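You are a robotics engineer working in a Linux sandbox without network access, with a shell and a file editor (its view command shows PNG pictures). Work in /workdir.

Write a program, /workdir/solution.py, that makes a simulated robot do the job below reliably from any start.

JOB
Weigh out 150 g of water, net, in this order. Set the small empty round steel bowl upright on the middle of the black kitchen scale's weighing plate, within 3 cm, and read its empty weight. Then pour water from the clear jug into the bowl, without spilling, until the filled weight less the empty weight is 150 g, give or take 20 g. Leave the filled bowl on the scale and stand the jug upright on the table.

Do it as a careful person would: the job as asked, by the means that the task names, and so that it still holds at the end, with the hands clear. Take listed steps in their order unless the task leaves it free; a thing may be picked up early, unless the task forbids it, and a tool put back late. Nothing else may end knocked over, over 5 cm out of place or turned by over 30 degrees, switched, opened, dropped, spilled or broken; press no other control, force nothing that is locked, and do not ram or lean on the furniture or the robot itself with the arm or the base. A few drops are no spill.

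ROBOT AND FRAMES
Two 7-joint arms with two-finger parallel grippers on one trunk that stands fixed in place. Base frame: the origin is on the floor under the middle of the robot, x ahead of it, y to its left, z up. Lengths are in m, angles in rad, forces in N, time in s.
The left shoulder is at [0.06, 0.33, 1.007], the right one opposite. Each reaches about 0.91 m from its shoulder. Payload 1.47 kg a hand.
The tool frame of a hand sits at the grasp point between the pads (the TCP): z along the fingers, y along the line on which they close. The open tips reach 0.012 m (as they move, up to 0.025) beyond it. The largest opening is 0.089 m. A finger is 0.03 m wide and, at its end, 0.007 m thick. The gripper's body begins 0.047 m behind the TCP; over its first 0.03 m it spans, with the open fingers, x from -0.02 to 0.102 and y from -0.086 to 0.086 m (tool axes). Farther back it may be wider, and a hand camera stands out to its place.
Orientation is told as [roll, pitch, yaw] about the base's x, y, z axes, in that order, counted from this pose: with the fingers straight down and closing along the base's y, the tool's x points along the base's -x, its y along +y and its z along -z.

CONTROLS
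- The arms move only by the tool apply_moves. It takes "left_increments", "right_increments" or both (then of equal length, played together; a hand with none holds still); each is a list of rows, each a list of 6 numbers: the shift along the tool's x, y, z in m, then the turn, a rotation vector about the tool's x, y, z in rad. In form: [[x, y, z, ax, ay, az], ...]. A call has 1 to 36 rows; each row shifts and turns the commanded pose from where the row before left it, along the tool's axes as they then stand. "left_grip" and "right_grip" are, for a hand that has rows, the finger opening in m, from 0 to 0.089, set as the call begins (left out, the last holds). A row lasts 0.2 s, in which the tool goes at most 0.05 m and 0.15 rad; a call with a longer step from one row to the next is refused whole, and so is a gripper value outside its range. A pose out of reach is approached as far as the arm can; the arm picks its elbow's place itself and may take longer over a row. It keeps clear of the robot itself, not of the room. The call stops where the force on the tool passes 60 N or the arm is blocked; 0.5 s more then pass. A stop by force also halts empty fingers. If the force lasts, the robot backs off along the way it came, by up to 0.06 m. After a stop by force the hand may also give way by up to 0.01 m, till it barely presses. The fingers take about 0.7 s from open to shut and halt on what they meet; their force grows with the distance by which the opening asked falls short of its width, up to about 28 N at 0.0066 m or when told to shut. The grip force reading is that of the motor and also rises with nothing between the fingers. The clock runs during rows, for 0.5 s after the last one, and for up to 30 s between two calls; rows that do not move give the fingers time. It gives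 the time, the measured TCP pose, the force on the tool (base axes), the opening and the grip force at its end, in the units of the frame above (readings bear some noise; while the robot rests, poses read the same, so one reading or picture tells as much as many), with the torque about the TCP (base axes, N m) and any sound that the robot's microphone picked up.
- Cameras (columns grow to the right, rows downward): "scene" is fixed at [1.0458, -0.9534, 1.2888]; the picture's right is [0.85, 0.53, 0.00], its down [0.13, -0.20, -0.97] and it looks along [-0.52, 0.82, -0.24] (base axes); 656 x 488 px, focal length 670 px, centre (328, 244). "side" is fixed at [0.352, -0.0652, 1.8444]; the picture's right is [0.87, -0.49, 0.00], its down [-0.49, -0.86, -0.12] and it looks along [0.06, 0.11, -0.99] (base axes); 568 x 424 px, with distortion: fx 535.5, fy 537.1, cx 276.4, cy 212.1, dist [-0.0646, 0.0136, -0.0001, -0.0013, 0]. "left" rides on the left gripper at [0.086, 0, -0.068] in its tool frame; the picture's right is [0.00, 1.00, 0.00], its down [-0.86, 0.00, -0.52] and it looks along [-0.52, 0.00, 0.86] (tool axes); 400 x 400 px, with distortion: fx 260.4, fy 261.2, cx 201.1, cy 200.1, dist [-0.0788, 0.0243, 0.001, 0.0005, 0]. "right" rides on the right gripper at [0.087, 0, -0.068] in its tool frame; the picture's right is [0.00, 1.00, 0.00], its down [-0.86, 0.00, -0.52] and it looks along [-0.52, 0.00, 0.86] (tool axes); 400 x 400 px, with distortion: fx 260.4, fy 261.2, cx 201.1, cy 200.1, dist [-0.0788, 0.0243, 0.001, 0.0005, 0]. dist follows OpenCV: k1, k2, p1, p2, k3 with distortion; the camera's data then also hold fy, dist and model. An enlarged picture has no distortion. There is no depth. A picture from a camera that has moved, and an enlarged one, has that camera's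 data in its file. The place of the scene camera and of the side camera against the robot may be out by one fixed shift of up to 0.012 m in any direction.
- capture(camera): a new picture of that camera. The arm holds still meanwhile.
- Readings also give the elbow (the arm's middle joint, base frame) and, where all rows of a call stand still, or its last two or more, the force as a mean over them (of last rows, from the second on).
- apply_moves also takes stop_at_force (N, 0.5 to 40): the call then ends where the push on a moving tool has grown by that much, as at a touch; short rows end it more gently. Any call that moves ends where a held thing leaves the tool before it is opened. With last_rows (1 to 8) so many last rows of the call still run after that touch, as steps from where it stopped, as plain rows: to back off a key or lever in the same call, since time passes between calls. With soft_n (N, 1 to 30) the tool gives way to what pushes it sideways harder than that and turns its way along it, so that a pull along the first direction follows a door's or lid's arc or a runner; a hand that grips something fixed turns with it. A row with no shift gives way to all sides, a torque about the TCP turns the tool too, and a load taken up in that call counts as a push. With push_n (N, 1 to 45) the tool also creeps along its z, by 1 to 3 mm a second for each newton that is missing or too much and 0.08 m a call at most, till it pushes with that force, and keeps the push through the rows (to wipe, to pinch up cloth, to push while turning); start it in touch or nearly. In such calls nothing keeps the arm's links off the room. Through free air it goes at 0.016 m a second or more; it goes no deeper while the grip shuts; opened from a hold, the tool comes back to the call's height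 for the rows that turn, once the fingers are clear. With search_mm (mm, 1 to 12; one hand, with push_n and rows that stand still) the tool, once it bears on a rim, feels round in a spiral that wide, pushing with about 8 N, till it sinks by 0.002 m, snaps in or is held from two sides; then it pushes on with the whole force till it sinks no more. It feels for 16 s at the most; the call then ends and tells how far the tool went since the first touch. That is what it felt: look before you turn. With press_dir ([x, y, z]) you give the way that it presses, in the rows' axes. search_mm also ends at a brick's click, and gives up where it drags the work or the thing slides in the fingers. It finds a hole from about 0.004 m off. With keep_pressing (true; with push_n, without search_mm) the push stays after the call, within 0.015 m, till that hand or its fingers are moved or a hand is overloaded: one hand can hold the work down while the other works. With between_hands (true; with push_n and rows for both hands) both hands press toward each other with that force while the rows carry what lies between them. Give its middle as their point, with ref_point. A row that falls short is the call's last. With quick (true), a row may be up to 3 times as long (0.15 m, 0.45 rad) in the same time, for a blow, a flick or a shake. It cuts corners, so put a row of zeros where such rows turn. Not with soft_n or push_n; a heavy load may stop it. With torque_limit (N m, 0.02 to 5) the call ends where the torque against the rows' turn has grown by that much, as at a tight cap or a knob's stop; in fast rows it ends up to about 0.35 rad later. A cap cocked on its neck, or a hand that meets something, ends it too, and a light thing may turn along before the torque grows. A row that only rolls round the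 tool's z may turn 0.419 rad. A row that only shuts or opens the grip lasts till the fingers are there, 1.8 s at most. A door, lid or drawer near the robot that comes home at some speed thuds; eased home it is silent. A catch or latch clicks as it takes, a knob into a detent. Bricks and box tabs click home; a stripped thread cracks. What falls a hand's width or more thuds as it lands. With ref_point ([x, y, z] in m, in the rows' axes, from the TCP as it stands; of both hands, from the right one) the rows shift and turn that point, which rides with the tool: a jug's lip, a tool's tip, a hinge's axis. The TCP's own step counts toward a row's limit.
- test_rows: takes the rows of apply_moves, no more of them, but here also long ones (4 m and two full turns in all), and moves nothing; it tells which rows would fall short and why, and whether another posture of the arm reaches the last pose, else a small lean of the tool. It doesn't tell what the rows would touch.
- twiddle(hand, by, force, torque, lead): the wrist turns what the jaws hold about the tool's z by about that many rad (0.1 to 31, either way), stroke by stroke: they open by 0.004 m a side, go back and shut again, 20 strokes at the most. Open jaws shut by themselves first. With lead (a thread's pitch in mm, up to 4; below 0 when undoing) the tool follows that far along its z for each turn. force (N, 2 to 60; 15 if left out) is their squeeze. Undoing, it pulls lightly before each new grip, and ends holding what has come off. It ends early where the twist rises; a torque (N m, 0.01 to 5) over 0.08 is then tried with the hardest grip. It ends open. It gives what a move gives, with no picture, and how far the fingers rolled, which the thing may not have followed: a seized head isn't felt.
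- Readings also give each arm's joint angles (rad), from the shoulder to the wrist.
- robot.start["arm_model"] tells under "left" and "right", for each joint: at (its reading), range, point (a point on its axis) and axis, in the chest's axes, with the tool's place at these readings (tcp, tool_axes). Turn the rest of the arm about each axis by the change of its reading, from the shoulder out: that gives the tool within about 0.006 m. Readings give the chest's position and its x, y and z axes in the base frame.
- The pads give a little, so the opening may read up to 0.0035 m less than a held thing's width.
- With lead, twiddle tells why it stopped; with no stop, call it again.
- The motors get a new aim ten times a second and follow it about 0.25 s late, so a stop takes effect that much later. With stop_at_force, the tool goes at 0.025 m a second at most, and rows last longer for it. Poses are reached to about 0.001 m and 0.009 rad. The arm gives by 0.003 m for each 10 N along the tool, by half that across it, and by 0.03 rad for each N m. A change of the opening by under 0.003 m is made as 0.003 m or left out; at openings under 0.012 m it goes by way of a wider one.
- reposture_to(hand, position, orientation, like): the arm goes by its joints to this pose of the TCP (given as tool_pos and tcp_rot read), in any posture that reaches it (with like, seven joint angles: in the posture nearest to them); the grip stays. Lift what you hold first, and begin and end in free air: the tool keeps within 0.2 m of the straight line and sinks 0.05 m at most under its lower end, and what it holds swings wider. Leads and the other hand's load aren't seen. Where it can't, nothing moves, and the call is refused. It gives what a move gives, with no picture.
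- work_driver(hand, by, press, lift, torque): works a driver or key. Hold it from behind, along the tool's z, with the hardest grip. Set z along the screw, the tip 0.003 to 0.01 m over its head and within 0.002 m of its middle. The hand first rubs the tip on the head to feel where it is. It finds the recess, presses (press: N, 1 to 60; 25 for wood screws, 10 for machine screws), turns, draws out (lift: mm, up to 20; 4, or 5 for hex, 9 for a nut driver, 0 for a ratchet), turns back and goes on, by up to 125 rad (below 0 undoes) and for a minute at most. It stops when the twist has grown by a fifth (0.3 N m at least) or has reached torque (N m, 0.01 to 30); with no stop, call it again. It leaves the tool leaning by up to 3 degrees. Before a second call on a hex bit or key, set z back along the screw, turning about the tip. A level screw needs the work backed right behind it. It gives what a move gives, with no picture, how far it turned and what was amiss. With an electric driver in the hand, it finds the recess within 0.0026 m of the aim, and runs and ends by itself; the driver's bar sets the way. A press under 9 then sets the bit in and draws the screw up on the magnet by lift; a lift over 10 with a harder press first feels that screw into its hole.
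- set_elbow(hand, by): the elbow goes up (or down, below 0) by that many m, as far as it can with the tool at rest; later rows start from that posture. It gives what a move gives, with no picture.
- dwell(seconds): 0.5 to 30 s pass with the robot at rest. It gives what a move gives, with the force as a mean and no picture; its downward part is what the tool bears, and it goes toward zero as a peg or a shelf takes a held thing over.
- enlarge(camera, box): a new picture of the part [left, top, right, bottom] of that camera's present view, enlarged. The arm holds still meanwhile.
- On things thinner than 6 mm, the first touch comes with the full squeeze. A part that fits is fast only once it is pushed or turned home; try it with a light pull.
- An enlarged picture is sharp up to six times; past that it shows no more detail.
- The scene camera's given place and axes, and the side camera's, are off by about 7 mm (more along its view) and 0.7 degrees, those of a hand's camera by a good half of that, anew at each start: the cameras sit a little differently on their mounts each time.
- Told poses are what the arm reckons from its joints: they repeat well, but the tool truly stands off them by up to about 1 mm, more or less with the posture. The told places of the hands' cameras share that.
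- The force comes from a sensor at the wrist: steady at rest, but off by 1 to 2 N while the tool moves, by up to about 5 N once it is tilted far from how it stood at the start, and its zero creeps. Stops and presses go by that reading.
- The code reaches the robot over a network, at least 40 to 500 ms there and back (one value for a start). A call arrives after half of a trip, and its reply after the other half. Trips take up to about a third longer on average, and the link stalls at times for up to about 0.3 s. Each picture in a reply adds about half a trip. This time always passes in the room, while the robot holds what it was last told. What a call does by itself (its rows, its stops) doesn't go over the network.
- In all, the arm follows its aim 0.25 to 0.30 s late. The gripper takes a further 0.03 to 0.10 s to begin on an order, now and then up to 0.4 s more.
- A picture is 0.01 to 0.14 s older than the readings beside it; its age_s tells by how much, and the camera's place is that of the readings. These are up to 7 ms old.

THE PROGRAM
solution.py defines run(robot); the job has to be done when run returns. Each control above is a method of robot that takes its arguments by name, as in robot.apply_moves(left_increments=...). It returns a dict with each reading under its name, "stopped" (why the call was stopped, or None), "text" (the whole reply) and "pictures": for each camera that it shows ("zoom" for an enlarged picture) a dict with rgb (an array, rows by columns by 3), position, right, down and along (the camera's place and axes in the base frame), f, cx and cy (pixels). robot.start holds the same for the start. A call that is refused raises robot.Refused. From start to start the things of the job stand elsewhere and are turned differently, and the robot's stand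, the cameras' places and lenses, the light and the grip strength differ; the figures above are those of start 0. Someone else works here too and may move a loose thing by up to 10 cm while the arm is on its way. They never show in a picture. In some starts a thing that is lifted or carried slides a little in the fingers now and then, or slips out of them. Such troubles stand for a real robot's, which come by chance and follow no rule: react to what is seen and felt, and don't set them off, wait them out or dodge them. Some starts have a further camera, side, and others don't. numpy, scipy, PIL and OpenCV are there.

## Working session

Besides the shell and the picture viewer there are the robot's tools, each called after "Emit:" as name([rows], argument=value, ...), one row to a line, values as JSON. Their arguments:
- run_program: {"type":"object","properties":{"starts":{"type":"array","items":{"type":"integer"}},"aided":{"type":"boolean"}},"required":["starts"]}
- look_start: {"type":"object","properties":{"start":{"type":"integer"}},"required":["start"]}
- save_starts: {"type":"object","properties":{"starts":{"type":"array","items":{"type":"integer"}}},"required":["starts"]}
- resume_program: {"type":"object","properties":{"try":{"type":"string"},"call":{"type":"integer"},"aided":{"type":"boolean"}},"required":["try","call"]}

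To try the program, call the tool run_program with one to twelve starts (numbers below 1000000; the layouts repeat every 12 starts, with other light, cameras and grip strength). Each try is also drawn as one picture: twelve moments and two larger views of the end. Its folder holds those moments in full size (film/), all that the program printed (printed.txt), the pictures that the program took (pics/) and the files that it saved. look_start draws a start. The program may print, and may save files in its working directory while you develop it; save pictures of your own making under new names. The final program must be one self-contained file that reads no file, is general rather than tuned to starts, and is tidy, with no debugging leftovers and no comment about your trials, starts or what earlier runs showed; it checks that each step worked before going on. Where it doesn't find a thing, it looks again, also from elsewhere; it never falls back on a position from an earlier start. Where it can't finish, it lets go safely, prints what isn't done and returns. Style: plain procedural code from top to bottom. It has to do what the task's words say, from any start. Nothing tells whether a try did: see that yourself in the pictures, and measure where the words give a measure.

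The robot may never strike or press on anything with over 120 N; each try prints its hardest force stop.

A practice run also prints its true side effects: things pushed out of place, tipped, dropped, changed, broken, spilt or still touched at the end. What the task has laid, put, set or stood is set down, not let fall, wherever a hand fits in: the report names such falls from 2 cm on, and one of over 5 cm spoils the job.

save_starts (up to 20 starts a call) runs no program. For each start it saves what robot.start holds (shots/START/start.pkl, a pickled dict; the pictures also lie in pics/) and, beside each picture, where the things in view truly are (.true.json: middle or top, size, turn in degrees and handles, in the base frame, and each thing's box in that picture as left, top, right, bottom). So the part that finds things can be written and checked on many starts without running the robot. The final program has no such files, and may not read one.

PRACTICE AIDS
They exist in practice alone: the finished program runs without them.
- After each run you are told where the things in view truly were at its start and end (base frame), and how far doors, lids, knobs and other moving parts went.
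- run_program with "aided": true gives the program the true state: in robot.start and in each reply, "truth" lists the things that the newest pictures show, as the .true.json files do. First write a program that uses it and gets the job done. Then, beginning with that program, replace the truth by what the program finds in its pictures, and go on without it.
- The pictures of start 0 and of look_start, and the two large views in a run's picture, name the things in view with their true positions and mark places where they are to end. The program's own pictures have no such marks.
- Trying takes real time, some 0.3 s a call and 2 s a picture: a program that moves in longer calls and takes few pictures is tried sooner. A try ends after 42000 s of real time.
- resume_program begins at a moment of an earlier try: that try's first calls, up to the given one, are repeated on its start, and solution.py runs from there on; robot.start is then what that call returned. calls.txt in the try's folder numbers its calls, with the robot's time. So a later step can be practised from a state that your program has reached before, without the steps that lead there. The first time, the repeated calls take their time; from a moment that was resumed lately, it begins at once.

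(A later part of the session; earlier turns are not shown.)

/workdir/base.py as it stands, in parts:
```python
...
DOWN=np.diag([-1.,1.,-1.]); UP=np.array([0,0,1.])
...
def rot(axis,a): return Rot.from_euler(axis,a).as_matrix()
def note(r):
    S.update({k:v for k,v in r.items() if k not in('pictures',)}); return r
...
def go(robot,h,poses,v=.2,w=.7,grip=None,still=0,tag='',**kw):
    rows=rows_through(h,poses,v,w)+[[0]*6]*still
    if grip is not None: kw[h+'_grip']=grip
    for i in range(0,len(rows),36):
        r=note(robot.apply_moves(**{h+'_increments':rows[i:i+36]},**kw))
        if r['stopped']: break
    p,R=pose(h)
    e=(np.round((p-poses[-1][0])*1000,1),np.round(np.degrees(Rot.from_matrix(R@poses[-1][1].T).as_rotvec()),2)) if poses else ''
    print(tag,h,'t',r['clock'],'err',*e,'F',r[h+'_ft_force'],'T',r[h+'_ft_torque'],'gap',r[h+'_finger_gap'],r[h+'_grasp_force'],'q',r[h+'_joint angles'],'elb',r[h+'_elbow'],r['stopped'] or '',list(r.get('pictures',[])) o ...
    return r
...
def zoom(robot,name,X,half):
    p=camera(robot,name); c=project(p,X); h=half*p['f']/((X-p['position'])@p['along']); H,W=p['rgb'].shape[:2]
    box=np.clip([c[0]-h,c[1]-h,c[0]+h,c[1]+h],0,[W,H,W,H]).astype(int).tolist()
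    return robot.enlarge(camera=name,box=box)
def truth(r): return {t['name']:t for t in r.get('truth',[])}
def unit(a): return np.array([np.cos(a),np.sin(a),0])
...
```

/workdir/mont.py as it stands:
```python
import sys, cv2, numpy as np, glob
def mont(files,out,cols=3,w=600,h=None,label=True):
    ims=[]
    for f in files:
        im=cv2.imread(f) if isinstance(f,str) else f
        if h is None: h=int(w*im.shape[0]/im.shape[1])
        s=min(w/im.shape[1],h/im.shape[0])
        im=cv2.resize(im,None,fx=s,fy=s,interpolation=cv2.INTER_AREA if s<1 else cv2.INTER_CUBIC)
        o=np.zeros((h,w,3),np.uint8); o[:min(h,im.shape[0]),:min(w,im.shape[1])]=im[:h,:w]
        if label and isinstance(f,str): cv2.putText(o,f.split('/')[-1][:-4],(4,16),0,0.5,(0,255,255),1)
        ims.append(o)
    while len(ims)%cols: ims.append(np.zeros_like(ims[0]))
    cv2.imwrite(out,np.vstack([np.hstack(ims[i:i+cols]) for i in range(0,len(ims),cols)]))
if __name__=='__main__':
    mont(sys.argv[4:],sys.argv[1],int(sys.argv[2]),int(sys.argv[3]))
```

Emit:
run_program(starts=[5,17], aided=true)

```text
start 5: the program ran to its end; ended at 323 s after 222 calls; force stops 0; side effects: none; picture: runs/006_start5/film.png
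truly, at the start (base frame, m): steel bowl middle [0.541, -0.253, 0.859], turned 85.0 degrees; portion scale pan top [0.679, 0.041, 0.837], turned -3.0 degrees; drinking water jug middle [0.469, -0.031, 0.891], turned -134.0 degrees
truly, at the end (base frame, m): steel bowl middle [0.541, -0.253, 0.859], turned 85.0 degrees; portion scale pan top [0.679, 0.041, 0.837], turned -3.0 degrees; drinking water jug middle [0.438, -0.08, 0.891], turned -135.0 degrees; portion scale middle [0.678, 0.023, 0.828], turned -3.0 degrees; portion scale tare button middle [0.728, -0.066, 0.838], slid to -0.0 (shut 0.0, open 0.002)
truly, parts that move: portion scale tare button slides from 0 (shut) to 2 (open) mm: -0 at the start, -0 to -0 on the way, -0 at the end
===== -0.088 0.125 0 ['Fz -3.2 Ty 0.25', 6, 'Fz -0.2 Ty -0.12', 'Fz 0.3 Ty -0.09']
===== -0.093 0.125 0 ['Fz -2.9 Ty 0.05', 6, 'Fz 1.3 Ty 0.13', 'Fz -0.9 Ty -0.02']
===== -0.098 0.125 0 ['Fz -2.9 Ty 0.19', 6, 'Fz -0.2 Ty -0.13', 'Fz 0.2 Ty -0.00']
===== -0.093 0.11 0 ['Fz -1.5 Ty 0.16', 6, 'Fz -0.8 Ty -0.11', 'Fz -0.5 Ty -0.12']
===== -0.088 0.135 0 ['Fz -3.7 Ty 0.27', 6, 'Fz -0.7 Ty 0.16', 'Fz -2.1 Ty -0.17']
===== -0.078 0.148 0 ['Fz -4.7 Ty 0.22', 6, 'Fz -0.3 Ty -0.24', 'Fz -2.1 Ty -0.28']
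===== -0.078 0.138 0 ['Fz -2.5 Ty 0.01', 6, 'Fz -0.6 Ty -0.10', 'Fz -2.6 Ty -0.13']
===== -0.094 0.12 15 ['Fz -2.4 Ty 0.13', 6, 'Fz 2.2 Ty -0.12', 'Fz 3.3 Ty -0.02']
===== -0.099 0.12 15 ['Fz -3.3 Ty 0.21', 7, 'Fz -0.6 Ty -0.14', 'Fz -1.7 Ty -0.10']
===== -0.088 0.135 15 ['Fz -3.1 Ty 0.20', 6, 'Fz -0.8 Ty -0.15', 'Fz -0.9 Ty 0.05']
===== -0.094 0.12 30 ['Fz -3.7 Ty 0.30', 6, 'Fz 1.8 Ty 0.04', 'Fz -0.7 Ty -0.11']
===== -0.099 0.12 30 ['Fz -3.4 Ty 0.28', 6, 'Fz 3.1 Ty 0.06', 'Fz 2.6 Ty -0.14']
===== -0.088 0.135 30 ['Fz -5.0 Ty 0.44', 1, 'Fz 0.3 Ty -0.11', 'Fz 0.4 Ty -0.08']
===== -0.09 0.135 45 ['Fz -5.8 Ty 0.38', 1, 'Fz -0.4 Ty -0.55', 'Fz 4.2 Ty -0.78']
===== -0.095 0.12 45 ['Fz -4.9 Ty 0.53', 0, 'Fz -1.3 Ty -0.11', 'Fz -0.5 Ty -0.12']
===== -0.1 0.12 45 ['Fz -2.4 Ty 0.27', 7, 'Fz -1.4 Ty -0.09', 'Fz 0.2 Ty -0.01']
===== -0.1 0.11 60 ['Fz -5.6 Ty 0.45', 0, 'Fz 0.6 Ty -0.37', 'Fz 3.6 Ty -0.21']

start 17: the program ran to its end; ended at 288 s after 222 calls; force stops 0; side effects: none; picture: runs/006_start17/film.png
truly, at the start (base frame, m): steel bowl middle [0.541, -0.253, 0.859], turned 85.0 degrees; portion scale pan top [0.679, 0.041, 0.837], turned -3.0 degrees; drinking water jug middle [0.469, -0.031, 0.891], turned -134.0 degrees
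truly, at the end (base frame, m): steel bowl middle [0.541, -0.253, 0.859], turned 85.0 degrees; portion scale pan top [0.679, 0.041, 0.837], turned -3.0 degrees; drinking water jug middle [0.435, -0.07, 0.891], turned -139.0 degrees; portion scale middle [0.678, 0.023, 0.828], turned -3.0 degrees; portion scale tare button middle [0.728, -0.066, 0.838], slid to -0.0 (shut 0.0, open 0.002)
truly, parts that move: portion scale tare button slides from 0 (shut) to 2 (open) mm: -0 at the start, -0 to -0 on the way, -0 at the end
===== -0.088 0.125 0 ['Fz -5.0 Ty 0.36', 6, 'Fz -0.1 Ty -0.20', 'Fz -0.7 Ty -0.12']
===== -0.093 0.125 0 ['Fz -3.6 Ty 0.27', 6, 'Fz -0.3 Ty -0.11', 'Fz -0.2 Ty -0.10']
===== -0.098 0.125 0 ['Fz -4.3 Ty 0.42', 6, 'Fz -0.1 Ty -0.15', 'Fz 0.2 Ty -0.09']
===== -0.093 0.11 0 ['Fz -2.3 Ty 0.16', 6, 'Fz -1.0 Ty -0.09', 'Fz -0.1 Ty -0.07']
===== -0.088 0.135 0 ['Fz -4.1 Ty 0.15', 6, 'Fz -1.0 Ty -0.04', 'Fz -0.7 Ty -0.06']
===== -0.078 0.148 0 ['Fz -4.4 Ty 0.20', 6, 'Fz -0.6 Ty -0.05', 'Fz -1.9 Ty -0.11']
===== -0.078 0.138 0 ['Fz -1.9 Ty -0.09', 6, 'Fz -2.0 Ty -0.13', 'Fz -1.4 Ty -0.06']
===== -0.094 0.12 15 ['Fz -5.0 Ty 0.48', 5, 'Fz 1.9 Ty -0.00', 'Fz 3.4 Ty -0.07']
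===== -0.099 0.12 15 ['Fz -1.9 Ty 0.02', 7, 'Fz -0.7 Ty -0.10', 'Fz -0.3 Ty -0.15']
===== -0.088 0.135 15 ['Fz -3.6 Ty 0.30', 6, 'Fz -1.2 Ty -0.11', 'Fz -1.3 Ty -0.00']
===== -0.094 0.12 30 ['Fz -3.3 Ty 0.15', 6, 'Fz -0.8 Ty -0.08', 'Fz 2.3 Ty -0.11']
===== -0.099 0.12 30 ['Fz -2.7 Ty 0.18', 6, 'Fz 5.1 Ty -0.01', 'Fz 5.6 Ty -0.12']
===== -0.088 0.135 30 ['Fz -5.1 Ty 0.37', 6, 'Fz 1.1 Ty -0.27', 'Fz -0.4 Ty -0.21']
===== -0.09 0.135 45 ['Fz -5.1 Ty 0.43', 1, 'Fz -0.5 Ty -0.29', 'Fz 2.8 Ty -0.69']
===== -0.095 0.12 45 ['Fz -5.5 Ty 0.42', 1, 'Fz 1.5 Ty -0.35', 'Fz 0.9 Ty -0.25']
===== -0.1 0.12 45 ['Fz -5.0 Ty 0.44', 6, 'Fz -0.6 Ty -0.13', 'Fz -0.5 Ty -0.13']
===== -0.1 0.11 60 ['Fz -5.3 Ty 0.48', 6, 'Fz 3.2 Ty 0.00', 'Fz 4.4 Ty -0.21']
```

```bash
cd /workdir; cat > exp2.py <<'E'
def run(robot):
    note(robot.start); T=truth(robot.start); D=np.radians
    z0,zr=T['steel bowl']['foot_top_z']
    J=T['drinking water jug']
    go(robot,'left',[(np.array([.3,.28,1.25]),DOWN)])
    for gz,al in CASES:
        a=D(J['yaw'])+np.pi; s=unit(a); n=np.cross(UP,s)
        base=np.array([*J['centre'][:2],z0])+s*.0125
        a=(a+D(35))%(2*np.pi)-D(35)
        RJ=rot('y',-D(al))@DOWN
        tip=RJ@np.array([-.015,0,.024])
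        gx=-.054-tip[0]
        GJ=np.array([gx,0,gz])
        def H(base,a,th=0,ref=np.zeros(3)):
            M=rot('z',a)@rot('y',th); return base+M@(GJ-ref), M@RJ
        g,R=H(base,a)
        go(robot,'right',[(g+UP*.05-s*.012,R),(g-s*.012,R)],grip=.05,v=.1)
        go(robot,'right',[],grip=.028,still=1)
        r0=robot.dwell(seconds=.5)
        go(robot,'right',[(g,R)],v=.02)
        def ft(t=1):
            r=robot.dwell(seconds=t); return 'Fz %.1f Ty %.2f'%(r['right_ft_force'][2]-r0['right_ft_force'][2],(np.array(r['right_ft_torque'])-r0['right_ft_torque'])@n)
        def tr(r):
            J=truth(r)['drinking water jug']; return J['tilt'], round(float((np.array(J['centre'])-base)@s+.0125),4)
        go(robot,'right',[],grip=0,still=1,tag='shut')
        o=[tr(robot.capture(camera='scene'))]
        go(robot,'right',[H(base+UP*.03,a)],v=.04,tag='lift')
        o+=[ft(),tr(zoom(robot,'scene',g,.1)),ft(20),tr(robot.capture(camera='scene'))]
        go(robot,'right',[H(base,a)],v=.04,tag='down')
        go(robot,'right',[],grip=0.05,still=3,tag='open')
        go(robot,'right',[(g-s*.012,R),(g+UP*.05-s*.012,R)],v=.1)
        print('=====',round(gx,3),gz,al,o)
        J=truth(robot.capture(camera='scene'))['drinking water jug']
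CASES=[(.122,8),(.127,8),(.132,8),(.137,8),(.125,15),(.13,15),(.135,15),(.125,30),(.132,30),(.128,45)]
E
cat base.py exp2.py > solution.py; sed -i 's/^    print(tag,h/    if tag=="never": print(tag,h/' solution.py
```

```text
(no output)
```

Emit:
run_program(starts=[5,17], aided=true)

```text
start 5: the program ran to its end; ended at 386 s after 151 calls; force stops 0; side effects: none; picture: runs/007_start5/film.png
truly, at the start (base frame, m): steel bowl middle [0.541, -0.253, 0.859], turned 85.0 degrees; portion scale pan top [0.679, 0.041, 0.837], turned -3.0 degrees; drinking water jug middle [0.469, -0.031, 0.891], turned -134.0 degrees
truly, at the end (base frame, m): steel bowl middle [0.541, -0.253, 0.859], turned 85.0 degrees; portion scale pan top [0.679, 0.041, 0.837], turned -3.0 degrees; drinking water jug middle [0.474, -0.025, 0.891], turned -136.0 degrees; portion scale middle [0.678, 0.023, 0.828], turned -3.0 degrees; portion scale tare button middle [0.728, -0.066, 0.838], slid to -0.0 (shut 0.0, open 0.002)
truly, parts that move: portion scale tare button slides from 0 (shut) to 2 (open) mm: -0 at the start, -0 to -0 on the way, -0 at the end
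===== -0.072 0.122 8 [(0, -0.0), 'Fz -4.9 Ty 0.33', (0, -0.0), 'Fz -4.9 Ty 0.35', (0, -0.0)]
===== -0.072 0.127 8 [(0, 0.0), 'Fz -5.3 Ty 0.28', (0, 0.0), 'Fz -5.5 Ty 0.26', (0, -0.0007)]
===== -0.072 0.132 8 [(0, -0.0), 'Fz -4.7 Ty 0.38', (0, -0.0007), 'Fz -4.5 Ty 0.37', (0, -0.0007)]
===== -0.072 0.137 8 [(0, -0.0), 'Fz -5.2 Ty 0.31', (0, -0.0), 'Fz -5.1 Ty 0.33', (1, 0.0007)]
===== -0.075 0.125 15 [(0, -0.0007), 'Fz -5.6 Ty 0.33', (0, -0.0), 'Fz -5.7 Ty 0.30', (0, -0.0)]
===== -0.075 0.13 15 [(0, 0.0), 'Fz -5.7 Ty 0.31', (1, -0.0007), 'Fz -5.9 Ty 0.30', (1, -0.0007)]
===== -0.075 0.135 15 [(0, 0.0), 'Fz -5.1 Ty 0.40', (0, 0.0), 'Fz -5.0 Ty 0.40', (0, 0.0)]
===== -0.079 0.125 30 [(0, 0.0), 'Fz -5.3 Ty 0.38', (1, -0.0007), 'Fz -5.5 Ty 0.36', (1, -0.0007)]
===== -0.079 0.132 30 [(0, 0.0014), 'Fz -5.1 Ty 0.40', (0, 0.0), 'Fz -5.1 Ty 0.42', (0, 0.0)]
===== -0.082 0.128 45 [(0, 0.0014), 'Fz -5.2 Ty 0.37', (0, 0.0014), 'Fz -5.3 Ty 0.35', (0, 0.0014)]

start 17: the program ran to its end; ended at 361 s after 151 calls; force stops 0; side effects: none; picture: runs/007_start17/film.png
truly, at the start (base frame, m): steel bowl middle [0.541, -0.253, 0.859], turned 85.0 degrees; portion scale pan top [0.679, 0.041, 0.837], turned -3.0 degrees; drinking water jug middle [0.469, -0.031, 0.891], turned -134.0 degrees
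truly, at the end (base frame, m): steel bowl middle [0.541, -0.253, 0.859], turned 85.0 degrees; portion scale pan top [0.679, 0.041, 0.837], turned -3.0 degrees; drinking water jug middle [0.477, -0.019, 0.891], turned -133.0 degrees; portion scale middle [0.678, 0.023, 0.828], turned -3.0 degrees; portion scale tare button middle [0.728, -0.066, 0.838], slid to -0.0 (shut 0.0, open 0.002)
truly, parts that move: portion scale tare button slides from 0 (shut) to 2 (open) mm: -0 at the start, -0 to -0 on the way, -0 at the end
===== -0.072 0.122 8 [(0, -0.0), 'Fz -5.1 Ty 0.35', (1, -0.0014), 'Fz -5.2 Ty 0.32', (0, -0.0014)]
===== -0.072 0.127 8 [(0, -0.0), 'Fz -4.8 Ty 0.42', (0, -0.0021), 'Fz -4.8 Ty 0.40', (1, -0.0021)]
===== -0.072 0.132 8 [(0, -0.0), 'Fz -5.4 Ty 0.37', (1, -0.0), 'Fz -5.3 Ty 0.35', (1, -0.0007)]
===== -0.072 0.137 8 [(0, -0.0), 'Fz -5.2 Ty 0.38', (0, 0.0007), 'Fz -5.3 Ty 0.38', (0, -0.0)]
===== -0.075 0.125 15 [(0, -0.0), 'Fz -5.0 Ty 0.35', (4, -0.0035), 'Fz -5.0 Ty 0.35', (4, -0.0035)]
===== -0.075 0.13 15 [(0, -0.0), 'Fz -5.0 Ty 0.40', (0, 0.0007), 'Fz -5.1 Ty 0.42', (0, 0.0007)]
===== -0.075 0.135 15 [(0, -0.0007), 'Fz -5.4 Ty 0.39', (0, -0.0007), 'Fz -5.3 Ty 0.40', (0, -0.0007)]
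===== -0.079 0.125 30 [(0, -0.0), 'Fz -5.1 Ty 0.36', (1, -0.0007), 'Fz -5.2 Ty 0.41', (1, -0.0007)]
===== -0.079 0.132 30 [(0, -0.0), 'Fz -3.4 Ty 0.25', (3, -0.0028), 'Fz -2.7 Ty 0.23', (3, -0.0021)]
===== -0.082 0.128 45 [(0, -0.0), 'Fz -4.8 Ty 0.40', (0, 0.0014), 'Fz -4.7 Ty 0.44', (0, 0.0014)]
```

```bash
cd /workdir; python3 mont.py v/a.png 3 600 $(ls runs/007_start17/pics/*zoom.png | sed -n '2p;5p;9p')
```

```text
(no output)
```

View /workdir/v/a.png

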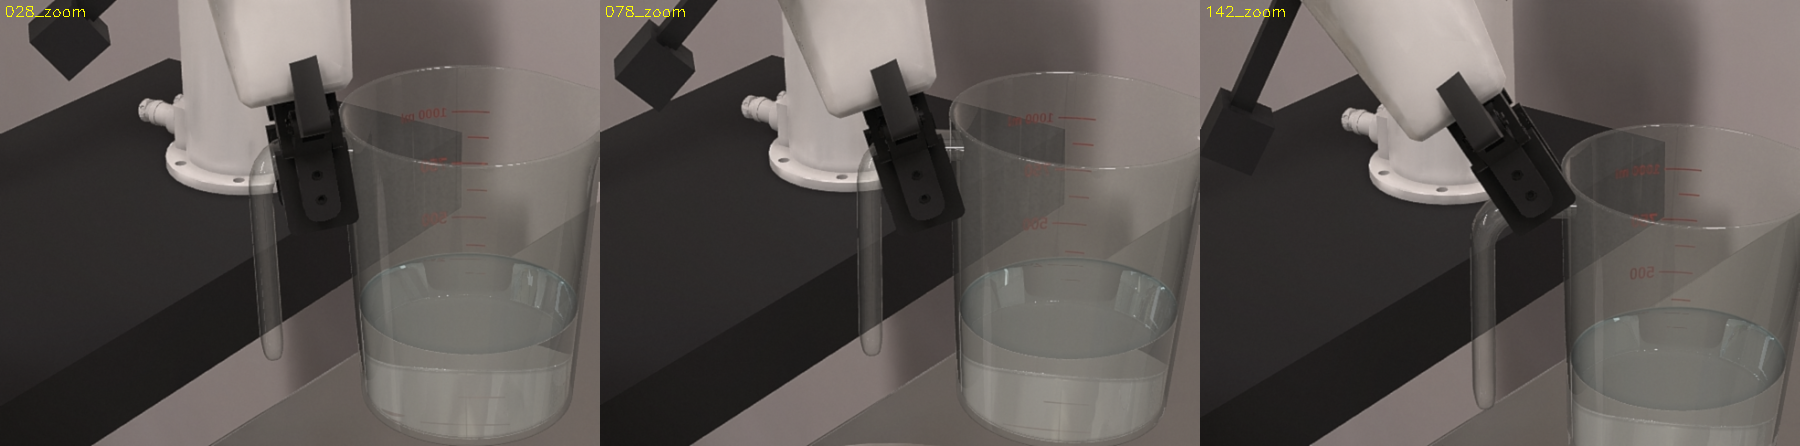

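```bash
cd /workdir
cat > base.py <<'E'
import numpy as np, pickle
from scipy.spatial.transform import Rotation as Rot
DEG=np.pi/180
DOWN=np.diag([-1.,1.,-1.]); UP=np.array([0,0,1.])
SHOULDER={'left':np.array([.06,.33,1.007]),'right':np.array([.06,-.33,1.007])}; SIGN={'left':1,'right':-1}
S={}
def rot(axis,a): return Rot.from_euler(axis,a).as_matrix()
def note(r):
    S.update({k:v for k,v in r.items() if k not in('pictures',)}); return r
def pose(h): return np.array(S[h+'_tool_pos']), rot('xyz',S[h+'_tcp_rot'])@DOWN
def unit(a): return np.array([np.cos(a),np.sin(a),0])
def bearing(v): return np.arctan2(v[1],v[0])
def wrap(a): return (a+np.pi)%(2*np.pi)-np.pi
def angles(h,P,q7):
    a=Rot.from_matrix(P[1]@DOWN).as_euler('xyz'); mid=bearing(P[0]-SHOULDER[h])+SIGN[h]*(np.pi+q7)
    a[2]=mid+wrap(a[2]-mid); return a
def stretch(h,P):
    v=P[0]-.247*P[1][:,2]-SHOULDER[h]; a=v@P[1][:,2]
    return np.hypot(a,np.sqrt(v@v-a*a)-.076)
def go(robot,h,P,v=.2,w=.6,grip=None,still=0,tag='',ref=np.zeros(3),ease=True,**kw):
    p,R=pose(h); rows=[]
    if P is not None:
        a0=angles(h,(p,R),S[h+'_joint angles'][6]); a1=angles(h,P,8*DEG)
        c0=p+R@ref; c1=P[0]+P[1]@ref; turn=np.abs(a1-a0).sum()
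        n=max(1,int(np.ceil(max((np.linalg.norm(c1-c0)+turn*np.linalg.norm(ref))/v,turn/w)/.2)))
        st=np.convolve(np.ones(n),np.ones(3 if ease else 1))
        for t in np.cumsum(st)/st.sum():
            Q=rot('xyz',a0+t*(a1-a0))@DOWN; q=c0+t*(c1-c0)-Q@ref
            rows.append([*(R.T@(q-p)),*Rot.from_matrix(R.T@Q).as_rotvec()]); p,R=q,Q
    rows=np.array(rows+[[0]*6]*still).tolist()
    if grip is not None: kw[h+'_grip']=grip
    for i in range(0,len(rows),36):
        r=note(robot.apply_moves(**{h+'_increments':rows[i:i+36]},**kw))
        if r['stopped']: break
    p,R=pose(h)
    e=(round(np.linalg.norm(p-P[0])*1000,1),round(Rot.from_matrix(R@P[1].T).magnitude()/DEG,1),'d %.3f'%stretch(h,P)) if P else ''
    extra=[l for l in r['text'].split('\n') if not l.startswith(('clock','left_','right_','chest')) and 'allow a turn' not in l]
    print(tag,h[0],r['clock'],'err',*e,'F',r[h+'_ft_force'],'T',r[h+'_ft_torque'],'gap',r[h+'_finger_gap'],'q',np.round(r[h+'_joint angles'],1).tolist(),'elb',np.round(r[h+'_elbow'],2).tolist(),r['stopped'] or '',extra or '')
    return r
def shift(P,d): return P[0]+d,P[1]
def project(p,X):
    d=np.asarray(X,float)-p['position']; z=d@p['along']
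    x=(d@p['right'])/z; y=(d@p['down'])/z
    if 'dist' in p:
        k1,k2,p1,p2,k3=p['dist']; r2=x*x+y*y; g=1+k1*r2+k2*r2*r2+k3*r2**3
        x,y=x*g+2*p1*x*y+p2*(r2+2*x*x), y*g+p1*(r2+2*y*y)+2*p2*x*y
    return np.stack([p['cx']+p['f']*x,p['cy']+p.get('fy',p['f'])*y],-1)
def camera(robot,name):
    p=dict(robot.start['pictures'][name])
    if name in('left','right'):
        p0=np.array(robot.start[name+'_tool_pos']); R0=Rot.from_euler('xyz',robot.start[name+'_tcp_rot']).as_matrix()@DOWN
        q,Q=pose(name); M=Q@R0.T
        p['position']=q+M@(p['position']-p0)
        for k in('right','down','along'): p[k]=M@p[k]
    return p
def zoom(robot,name,X,half):
    p=camera(robot,name); c=project(p,X); h=half*p['f']/((X-p['position'])@p['along']); H,W=p['rgb'].shape[:2]
    box=np.clip([c[0]-h,c[1]-h,c[0]+h,c[1]+h],0,[W,H,W,H]).astype(int).tolist()
    return robot.enlarge(camera=name,box=box)
def truth(r): return {t['name']:t for t in r.get('truth',[])}
def aim(target,az,el,dist):
    "hand pose whose camera looks at target, heading az, el below the horizon"
    R=rot('z',az)@rot('y',el-np.radians(58.8))@DOWN
    along=R@np.array([-.518,0,.855])
    return target-along*dist-R@np.array([.087,0,-.069]),R
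E
cat > exp3.py <<'E'
HAND=np.array([(x,y,z) for x in(-.035,.035) for y in(-.08,0,.08) for z in(-.035,-.09,-.15)]+[(x,y,z) for x in(-.015,.015) for y in(-.045,.045) for z in(-.01,.024)]+[(x,y,z) for x in(.07,.12) for y in(-.02,.02) for z in(-.05,-.1)])
def clearance(P,obst):
    X=P[0]+HAND@P[1].T
    return min(np.maximum(np.linalg.norm(X[:,:2]-c[:2],axis=1)-r,X[:,2]-c[2]).min() for c,r in obst)
def rimgrip(c,a,flip,tau):
    return c+unit(a)*.081+UP*(.081-.003), rot('z',a)@rot('y',10*DEG)@rot('x',tau)@rot('z',flip*np.pi/2)@DOWN
def plan(bowl,pan,obst):
    best=(-9,)
    for h in('left','right'):
        for flip in(1,-1):
            for tau in np.array([0,-20,20])*DEG:
                res=[]
                for c,lift in((bowl,.06),(pan,.04)):
                    o=[]
                    for a in np.arange(0,360,10)*DEG:
                        P=rimgrip(c,a,flip,tau); q7=wrap(bearing(-P[1][:,0])-bearing(P[0]-SHOULDER[h])-np.pi)
                        m=np.array([.635-stretch(h,shift(P,UP*.15)),clearance(P,obst),(150*DEG-abs(q7))*.2])
                        o.append((-np.exp(-m/.025).sum(),a,m))
                    res.append(max(o,key=lambda t:t[0]))
                sc=res[0][0]+res[1][0]-abs(tau)*.3
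                if sc>best[0]: best=(sc,h,flip,tau,res)
    return best
def run(robot):
    note(robot.start); T=truth(robot.start)
    def look():
        T.update(truth(robot.capture(camera='scene')))
        print('   ',{n[:5]:(t['centre'],t['yaw'],t['tilt']) for n,t in T.items() if n in('steel bowl','drinking water jug')})
    z0=T['steel bowl']['foot_top_z'][0]
    def jug():
        J=T['drinking water jug']; a=J['yaw']*DEG+np.pi
        return np.array([*J['centre'][:2],z0])+unit(a)*.0125,a
    pan=np.array(T['portion scale pan']['top'])
    PARK={'left':(np.array([.33,.30,1.25]),rot('z',90*DEG)@DOWN),'right':(np.array([.33,-.33,1.25]),rot('z',-60*DEG)@DOWN)}
    for h in PARK: go(robot,h,PARK[h])
    for i in range(3):
        bowl=np.array([*T['steel bowl']['centre'][:2],z0]); base,a=jug(); top=base+UP*.145
        obst=[(top,.062),(top+unit(a)*.055,.02),(top-unit(a)*.08,.022)]
        sc,h,flip,tau,res=plan(bowl,pan,obst); print(sc,h,flip,tau,res)
        P=rimgrip(bowl,res[0][1],flip,tau); Q=rimgrip(pan,res[1][1],flip,tau)
        go(robot,h,shift(P,UP*.15),grip=.05)
        go(robot,h,shift(P,-P[1][:,2]*.05)); look()
        if np.linalg.norm(T['steel bowl']['centre'][:2]-bowl[:2])>.004:
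            print('MOVED'); go(robot,h,shift(P,UP*.15)); go(robot,h,PARK[h]); continue
        go(robot,h,P,v=.08)
        go(robot,h,None,grip=0,still=1,tag='shut')
        r=go(robot,h,shift(P,UP*.05),v=.06,still=3,tag='lift'); look()
        if r[h+'_finger_gap']>.005: break
        print('LOST'); go(robot,h,shift(P,UP*.15),grip=.05); look()
    go(robot,h,shift(P,UP*.17),v=.12)
    go(robot,h,shift(Q,UP*.15),v=.12)
    go(robot,h,shift(Q,UP*.02),v=.1,still=3,tag='over'); look()
    go(robot,h,shift(Q,-UP*.01),v=.015,stop_at_force=3,tag='down'); print(pose(h)[0]-Q[0])
    go(robot,h,None,grip=.05,still=1,tag='open')
    go(robot,h,shift(Q,-Q[1][:,2]*.05),v=.1); go(robot,h,shift(Q,UP*.15)); go(robot,h,PARK[h],grip=.089); look()
    disp=pan+rot('z',DEG*T['portion scale pan']['yaw'])@np.array([0,-.105,0])
    go(robot,'right',aim(disp,65*DEG,42*DEG,.40))
    zoom(robot,'right',disp,.05); robot.capture(camera='right')
    GJ=np.array([-.072,0,.125]); RJ=rot('y',-8*DEG)@DOWN; LIP=np.array([.074,0,.145]); tl=RJ.T@(LIP-GJ); tc=RJ.T@(UP*.07-GJ)
    def H(base,a,th=0,ref=np.zeros(3),roll=0):
        M=rot('z',a)@rot('y',th)@rot('z',roll); return base+M@(GJ-ref), M@RJ
    for i in range(3):
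        base,a=jug(); s=unit(a); P=H(base,a)
        go(robot,'left',shift(P,UP*.15-s*.012),grip=.05)
        go(robot,'left',shift(P,UP*.06-s*.012)); look()
        if np.linalg.norm(jug()[0]-base)>.004:
            print('MOVED'); go(robot,'left',shift(P,UP*.15)); continue
        go(robot,'left',shift(P,-s*.012),v=.08)
        r0=go(robot,'left',None,grip=.03,still=3)
        P=shift(P,s*.005)
        go(robot,'left',P,v=.02); look()
        go(robot,'left',None,grip=0,still=1,tag='shut')
        r=go(robot,'left',shift(P,UP*.03),v=.04,still=4,tag='lift'); look()
        if r['left_finger_gap']>.005: break
        print('LOST'); go(robot,'left',shift(P,UP*.15),grip=.05); look()
    go(robot,'left',shift(P,UP*.13),v=.08,still=4,tag='up')
    def pour(th,k):
        az=(110+25*k)*DEG; s=unit(az); lip=pan-s*.025*(1-k)+unit(bearing(SHOULDER['left']-pan))*.035*k
        M=rot('z',az)@rot('y',th)@rot('z',-12*DEG*k)
        X=np.array([(.05+.01*t)*unit(b)+UP*.145*t-LIP for t in np.linspace(0,1,30) for b in np.arange(-90,91,10)*DEG])@M.T
        inside=np.linalg.norm((X+lip-pan)[:,:2],axis=1)<.10
        lip[2]=pan[2]+.081+.02+max(0,-X[inside,2].min())
        return H(lip,az,th,LIP,-12*DEG*k)
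    th=45*DEG
    k=next((k for k in np.linspace(0,1,11) if stretch('left',pour(th,k))<.62),1); print('k',k)
    stage=np.array([.45,.12,z0+.13])
    go(robot,'left',H(stage,(110+25*k)*DEG),v=.1,w=.5,ref=tc,tag='stage')
    go(robot,'left',H(stage+UP*.07,(110+25*k)*DEG,th,UP*.07),v=.1,w=.2,ref=tc,tag='pretilt'); look()
    go(robot,'left',pour(th,k),v=.06,w=.2,ref=tl,tag='at'); look()
    robot.capture(camera='right')
    for d in list(range(51,80,3)):
        go(robot,'left',pour(d*DEG,k),v=.06,w=.1,ref=tl,tag=f'pour{d}')
        zoom(robot,'right',disp,.05); robot.dwell(seconds=1.5); r=zoom(robot,'right',disp,.05)
    print(r['truth']); look()
    go(robot,'left',pour(th,k),v=.1,w=.3,ref=tl,tag='back')
    go(robot,'left',H(stage+UP*.07,(110+25*k)*DEG,th,UP*.07),v=.1,w=.2,ref=tc)
    go(robot,'left',H(stage,(110+25*k)*DEG),v=.1,w=.3,ref=tc,tag='stage')
    go(robot,'left',shift(P,UP*.13),v=.1,w=.5,ref=tc,still=4)
    go(robot,'left',shift(P,UP*.03),v=.08); look()
    go(robot,'left',shift(P,-UP*.01),v=.015,stop_at_force=4,tag='down'); print(pose('left')[0]-P[0])
    go(robot,'left',None,grip=.05,still=1,tag='open')
    go(robot,'left',shift(P,-s*.012),v=.05); go(robot,'left',shift(P,-s*.012+UP*.15))
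    zoom(robot,'right',disp,.05)
E
cat base.py exp3.py > solution.py
```

```text
(no output)
```

Emit:
run_program(starts=[3], aided=true)

```text
start 3: the program ran to its end; ended at 161 s after 92 calls; force stops 0; side effects: none; picture: runs/008_start3/film.png
truly, at the start (base frame, m): steel bowl middle [0.581, -0.273, 0.857], turned -166.0 degrees; portion scale pan top [0.701, 0.043, 0.834], turned -6.0 degrees; drinking water jug middle [0.476, 0.057, 0.889], turned 34.0 degrees
truly, at the end (base frame, m): steel bowl middle [0.705, 0.053, 0.875], turned -157.0 degrees; portion scale pan top [0.701, 0.043, 0.834], turned -6.0 degrees; drinking water jug middle [0.472, 0.054, 0.889], turned 34.0 degrees; portion scale tare button middle [0.746, -0.066, 0.835], slid to -0.0 (shut 0.0, open 0.002); portion scale middle [0.7, 0.025, 0.825], turned -6.0 degrees
truly, parts that move: portion scale tare button slides from 0 (shut) to 2 (open) mm: -0 at the start, -0 to -0 on the way, -0 at the end
ame': 'portion scale', 'centre': [0.7, 0.025, 0.825], 'size': [0.17, 0.22, 0.018], 'yaw': -6.0, 'tilt': 0, 'foot_top_z': [0.816, 0.834]}, {'name': 'portion scale tare button', 'centre': [0.746, -0.066, 0.835], 'handles': [[0.746, -0.066, 0.837]], 'moves': 'slides', 'axis': [0.0, 0.0, -1.0], 'now': -0.0, 'shut_open': [0.0, 0.002]}, {'name': 'steel baking pan', 'centre': [1.084, -0.153, 1.15], 'size': [0.6, 0.404, 0.045], 'yaw': -93.0, 'tilt': 0, 'foot_top_z': [1.127, 1.172]}, {'name': 'plastic basin', 'centre': [1.087, -0.124, 1.232], 'size': [0.49, 0.49, 0.201], 'yaw': -96.0, 'tilt': 0, 'foot_top_z': [1.131, 1.332]}]
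    {'steel': ([0.705, 0.053, 0.875], -157.0, 0), 'drink': ([0.719, -0.018, 1.009], -90.0, 78)}
back l 137.4 err 0.8 0.4 d 0.616 F [-0.3, 0.0, -1.8] T [-0.03, 0.01, 0.02] gap 0.0212 q [0.2, 0.7, 0.5, 1.1, -0.2, 0.8, -0.4] elb [0.27, 0.27, 1.21]  
 l 142.2 err 0.3 0.1 d 0.357 F [-0.4, 0.3, -1.8] T [-0.04, -0.03, 0.01] gap 0.0212 q [-0.1, -0.6, 0.4, 2.3, 0.7, 0.8, -0.8] elb [-0.05, 0.3, 1.28]  
stage l 146.0 err 0.4 0.2 d 0.568 F [0.0, 0.0, -2.3] T [-0.11, -0.08, 0.0] gap 0.0212 q [-0.0, 0.3, 0.7, 1.4, -0.2, 1.6, -0.1] elb [0.19, 0.3, 1.27]  
 l 150.6 err 0.7 0.2 d 0.559 F [0.2, 0.2, -2.2] T [0.04, -0.07, 0.0] gap 0.0212 q [-0.0, 0.2, 0.6, 1.5, -0.0, 1.5, 1.1] elb [0.18, 0.31, 1.28]  
 l 152.9 err 0.1 0.3 d 0.509 F [-0.1, 0.4, -1.8] T [0.02, -0.12, 0.01] gap 0.0212 q [-0.0, 0.3, 0.5, 1.7, -0.0, 1.2, 1.1] elb [0.18, 0.31, 1.28]  
    {'steel': ([0.705, 0.053, 0.875], -157.0, 0), 'drink': ([0.472, 0.055, 0.918], 34.0, 1)}
down l 156.4 err 10.7 0.3 d 0.494 F [0.1, -0.3, -1.6] T [0.1, -0.07, 0.0] gap 0.0212 q [-0.0, 0.3, 0.5, 1.8, -0.0, 1.2, 1.1] elb [0.18, 0.31, 1.28] stopped in row 14 (left hand): the force on the tool changed by as much as was asked; the commanded pose now lies on the row's line, as far along as the tool got ["stopped in row 14 (left hand): the force on the tool changed by as much as was asked; the commanded pose now lies on the row's line, as far along as the tool got"]
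[3.17452296e-04 2.39867608e-05 7.00000000e-04]
open l 157.6 err F [0.0, -0.3, 0.2] T [0.05, 0.01, -0.01] gap 0.05 q [-0.0, 0.3, 0.5, 1.8, -0.0, 1.2, 1.1] elb [0.18, 0.31, 1.28]  
 l 158.9 err 0.9 0.2 d 0.504 F [-0.2, 0.1, 0.0] T [-0.03, -0.03, 0.01] gap 0.05 q [-0.0, 0.3, 0.5, 1.8, -0.0, 1.2, 1.1] elb [0.19, 0.31, 1.27]  
 l 160.7 err 0.7 0.2 d 0.576 F [0.3, -0.1, 0.0] T [0.0, 0.05, -0.01] gap 0.05 q [-0.0, 0.3, 0.5, 1.4, -0.0, 1.6, 1.1] elb [0.18, 0.31, 1.28]
```

```bash
cd /workdir; cut -c1-200 runs/008_start3/printed.txt | head -48; python3 mont.py v/a.png 8 220 $(ls runs/008_start3/pics/*zoom.png) $(ls runs/008_start3/pics/*right.png | tail -2)
```

```text
 l 3.8 err 0.2 0.2 d 0.528 F [0.2, 0.0, 0.0] T [-0.01, 0.03, 0.0] gap 0.0888 q [-0.0, -0.5, 0.1, 1.7, 0.0, 2.0, -1.5] elb [-0.03, 0.32, 1.29]  
 r 6.6 err 0.5 0.4 d 0.527 F [-0.1, 0.1, -0.1] T [-0.01, -0.02, -0.01] gap 0.0888 q [0.8, -0.6, -0.4, 1.6, -0.2, 2.0, -1.7] elb [-0.01, -0.43, 1.28]  
-0.2696641302417166 right -1 0.3490658503988659 [(np.float64(-0.00013264299666640957), np.float64(4.1887902047863905), array([0.23940149, 0.24172903, 0.41172655])), (np.float64(-0.16481173212539044), 
 r 13.0 err 1.3 0.4 d 0.396 F [-0.4, -0.2, -0.4] T [0.02, -0.04, 0.05] gap 0.05 q [0.2, -0.3, -0.2, 2.2, -0.1, 0.8, 0.6] elb [0.03, -0.35, 1.3]  
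 r 14.6 err 0.7 0.4 d 0.326 F [0.1, -0.1, 0.1] T [0.01, 0.04, 0.05] gap 0.05 q [0.2, -0.2, -0.2, 2.5, -0.1, 0.5, 0.6] elb [0.05, -0.34, 1.3]  
    {'steel': ([0.581, -0.273, 0.857], -166.0, 0), 'drink': ([0.476, 0.057, 0.889], 34.0, 0)}
 r 16.4 err 0.5 0.4 d 0.329 F [0.4, 0.0, 0.0] T [0.0, 0.07, 0.04] gap 0.05 q [0.2, -0.1, -0.2, 2.5, -0.1, 0.3, 0.6] elb [0.1, -0.34, 1.3]  
shut r 17.8 err F [0.5, 0.0, 1.3] T [0.38, -0.19, 0.06] gap 0.0192 q [0.2, -0.1, -0.2, 2.5, -0.1, 0.3, 0.6] elb [0.09, -0.34, 1.3]  
lift r 20.4 err 1.4 0.6 d 0.345 F [0.0, -0.2, -2.3] T [-0.14, 0.1, 0.06] gap 0.0184 q [0.2, -0.2, -0.2, 2.4, -0.1, 0.5, 0.6] elb [0.06, -0.34, 1.3]  
    {'steel': ([0.585, -0.267, 0.898], -167.0, 6), 'drink': ([0.476, 0.057, 0.889], 34.0, 0)}
 r 22.6 err 1.3 0.3 d 0.408 F [0.2, -0.2, -2.3] T [-0.14, 0.11, 0.05] gap 0.0184 q [0.2, -0.3, -0.2, 2.2, -0.1, 0.9, 0.6] elb [0.03, -0.35, 1.3]  
 r 26.7 err 1.0 0.4 d 0.583 F [0.3, -0.2, -2.2] T [-0.14, 0.12, 0.06] gap 0.0184 q [0.5, 0.4, 0.0, 1.3, -0.2, 1.0, 0.9] elb [0.21, -0.25, 1.25]  
over r 29.7 err 1.1 0.6 d 0.538 F [0.3, -0.5, -2.3] T [-0.11, 0.12, 0.08] gap 0.0184 q [0.5, 0.5, 0.0, 1.6, -0.2, 0.7, 1.0] elb [0.23, -0.24, 1.24]  
    {'steel': ([0.704, 0.049, 0.888], -157.0, 5), 'drink': ([0.476, 0.057, 0.889], 34.0, 0)}
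down r 31.7 err 21.4 0.5 d 0.532 F [0.7, 0.1, -1.0] T [0.02, 0.07, 0.04] gap 0.0184 q [0.5, 0.5, 0.0, 1.6, -0.2, 0.7, 1.0] elb [0.23, -0.24, 1.24] stopped in row 7 (right hand): the force on the tool 
[-0.00069637  0.0006151   0.0114    ]
open r 32.9 err F [0.2, -0.2, 0.0] T [0.02, 0.05, 0.06] gap 0.0496 q [0.5, 0.5, 0.0, 1.6, -0.2, 0.7, 1.0] elb [0.23, -0.24, 1.24]  
 r 34.2 err 0.9 0.2 d 0.529 F [0.1, -0.3, -0.1] T [0.03, 0.03, 0.06] gap 0.0496 q [0.5, 0.4, 0.0, 1.6, -0.2, 0.7, 1.0] elb [0.21, -0.25, 1.25]  
 r 35.8 err 0.8 0.3 d 0.583 F [0.3, -0.4, 0.0] T [0.05, 0.05, 0.06] gap 0.0496 q [0.5, 0.4, 0.0, 1.3, -0.2, 1.0, 0.9] elb [0.21, -0.25, 1.25]  
 r 42.0 err 1.7 0.2 d 0.527 F [0.1, -0.2, -0.3] T [0.04, 0.02, 0.0] gap 0.0884 q [0.3, -0.5, -0.2, 1.7, -0.1, 2.0, -2.0] elb [-0.03, -0.36, 1.29]  
    {'steel': ([0.705, 0.053, 0.875], -157.0, 0), 'drink': ([0.476, 0.057, 0.889], 34.0, 0)}
 r 51.0 err 0.7 0.4 d 0.524 F [0.0, -0.2, -0.1] T [0.02, 0.01, 0.01] gap 0.0884 q [0.0, 0.1, 0.0, 1.7, 0.3, 1.2, 2.0] elb [0.15, -0.32, 1.29]  
 l 56.1 err 0.7 0.3 d 0.578 F [0.2, -0.1, 0.1] T [0.01, 0.04, 0.0] gap 0.05 q [0.0, 0.3, 0.5, 1.4, -0.0, 1.6, 1.1] elb [0.19, 0.3, 1.27]  
 l 57.7 err 1.2 0.4 d 0.531 F [0.1, -0.2, 0.3] T [0.02, 0.02, 0.0] gap 0.05 q [-0.0, 0.3, 0.5, 1.6, 0.0, 1.3, 1.1] elb [0.18, 0.31, 1.28]  
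    {'steel': ([0.705, 0.053, 0.875], -157.0, 0), 'drink': ([0.476, 0.057, 0.889], 34.0, 0)}
 l 59.6 err 1.2 0.4 d 0.506 F [0.0, 0.0, 0.5] T [-0.01, 0.0, 0.0] gap 0.05 q [-0.0, 0.3, 0.5, 1.8, -0.0, 1.2, 1.1] elb [0.19, 0.31, 1.27]  
 l 61.0 err F [-0.2, 0.0, 0.2] T [0.0, -0.03, 0.0] gap 0.03 q [-0.0, 0.3, 0.5, 1.8, -0.0, 1.2, 1.1] elb [0.19, 0.31, 1.27]  
 l 62.9 err 0.6 0.5 d 0.498 F [0.4, 0.2, 0.2] T [0.01, 0.0, 0.0] gap 0.03 q [-0.0, 0.3, 0.5, 1.8, -0.0, 1.2, 1.1] elb [0.18, 0.31, 1.28]  
    {'steel': ([0.705, 0.053, 0.875], -157.0, 0), 'drink': ([0.474, 0.055, 0.889], 34.0, 0)}
shut l 64.4 err F [0.2, -0.6, 1.1] T [0.14, 0.06, 0.03] gap 0.0212 q [-0.0, 0.3, 0.5, 1.8, -0.0, 1.2, 1.1] elb [0.18, 0.31, 1.28]  
lift l 67.0 err 0.7 0.2 d 0.509 F [0.0, 0.0, -5.0] T [0.19, -0.29, 0.0] gap 0.0212 q [-0.0, 0.3, 0.5, 1.7, -0.0, 1.2, 1.1] elb [0.18, 0.31, 1.28]  
    {'steel': ([0.705, 0.053, 0.875], -157.0, 0), 'drink': ([0.472, 0.055, 0.918], 34.0, 1)}
up l 70.2 err 0.5 0.4 d 0.559 F [0.1, 0.1, -4.9] T [0.18, -0.27, 0.0] gap 0.0212 q [-0.0, 0.2, 0.5, 1.5, -0.0, 1.5, 1.1] elb [0.18, 0.3, 1.28]  
k 1.0
stage l 74.0 err 0.7 0.3 d 0.568 F [0.2, 0.3, -4.9] T [-0.26, -0.25, -0.03] gap 0.0212 q [-0.0, 0.3, 0.7, 1.4, -0.2, 1.6, -0.1] elb [0.19, 0.3, 1.28]  
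pretilt l 79.0 err 0.9 0.3 d 0.357 F [-0.2, 0.2, -4.7] T [0.0, 0.0, 0.01] gap 0.0212 q [-0.1, -0.6, 0.4, 2.3, 0.7, 0.8, -0.8] elb [-0.05, 0.3, 1.28]  
    {'steel': ([0.705, 0.053, 0.875], -157.0, 0), 'drink': ([0.455, 0.115, 1.028], -45.0, 45)}
at l 86.7 err 1.0 0.6 d 0.616 F [0.2, 0.2, -4.6] T [-0.06, 0.12, -0.02] gap 0.0212 q [0.2, 0.7, 0.5, 1.1, -0.2, 0.8, -0.4] elb [0.27, 0.27, 1.21]  
    {'steel': ([0.705, 0.053, 0.875], -157.0, 0), 'drink': ([0.735, -0.035, 1.031], -62.0, 46)}
pour51 l 89.4 err 0.6 0.3 d 0.585 F [0.1, 0.3, -4.7] T [-0.02, 0.08, 0.0] gap 0.0212 q [0.1, 0.6, 0.5, 1.3, -0.1, 0.6, -0.4] elb [0.25, 0.29, 1.23]  
pour54 l 93.7 err 0.7 0.4 d 0.569 F [0.2, 0.5, -4.6] T [-0.03, 0.16, -0.04] gap 0.0212 q [0.0, 0.5, 0.6, 1.4, -0.1, 0.5, -0.4] elb [0.25, 0.3, 1.24]  
pour57 l 98.1 err 1.0 0.3 d 0.553 F [0.0, 0.1, -4.7] T [0.02, 0.16, 0.0] gap 0.0212 q [-0.1, 0.5, 0.7, 1.5, -0.1, 0.4, -0.5] elb [0.24, 0.31, 1.25]  
pour60 l 102.2 err 0.9 0.1 d 0.538 F [0.3, 0.0, -4.7] T [0.02, 0.17, -0.01] gap 0.0212 q [-0.1, 0.5, 0.7, 1.6, -0.1, 0.3, -0.5] elb [0.23, 0.31, 1.25]  
pour63 l 106.4 err 0.3 0.4 d 0.523 F [0.3, 0.0, -4.0] T [0.06, 0.2, -0.02] gap 0.0212 q [-0.2, 0.5, 0.7, 1.7, -0.1, 0.2, -0.6] elb [0.23, 0.32, 1.25]  
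pour66 l 111.0 err 1.0 0.2 d 0.509 F [0.2, 0.6, -3.8] T [0.0, 0.15, -0.07] gap 0.0212 q [-0.2, 0.5, 0.8, 1.8, -0.0, 0.1, -0.6] elb [0.23, 0.33, 1.25]  
pour69 l 115.4 err 0.7 0.3 d 0.495 F [-0.1, 0.0, -3.1] T [0.06, 0.14, 0.02] gap 0.0212 q [-0.3, 0.5, 0.9, 1.8, -0.0, -0.0, -0.6] elb [0.23, 0.34, 1.25]  
pour72 l 120.2 err 0.5 0.4 d 0.482 F [0.0, -0.1, -2.9] T [0.04, 0.13, 0.01] gap 0.0212 q [-0.4, 0.5, 1.0, 1.9, -0.0, -0.1, -0.7] elb [0.23, 0.35, 1.25]  
pour75 l 124.8 err 0.5 0.4 d 0.470 F [-0.1, 0.2, -2.1] T [0.07, 0.15, 0.0] gap 0.0212 q [-0.4, 0.5, 1.0, 1.9, -0.0, -0.2, -0.7] elb [0.24, 0.36, 1.24]  
```

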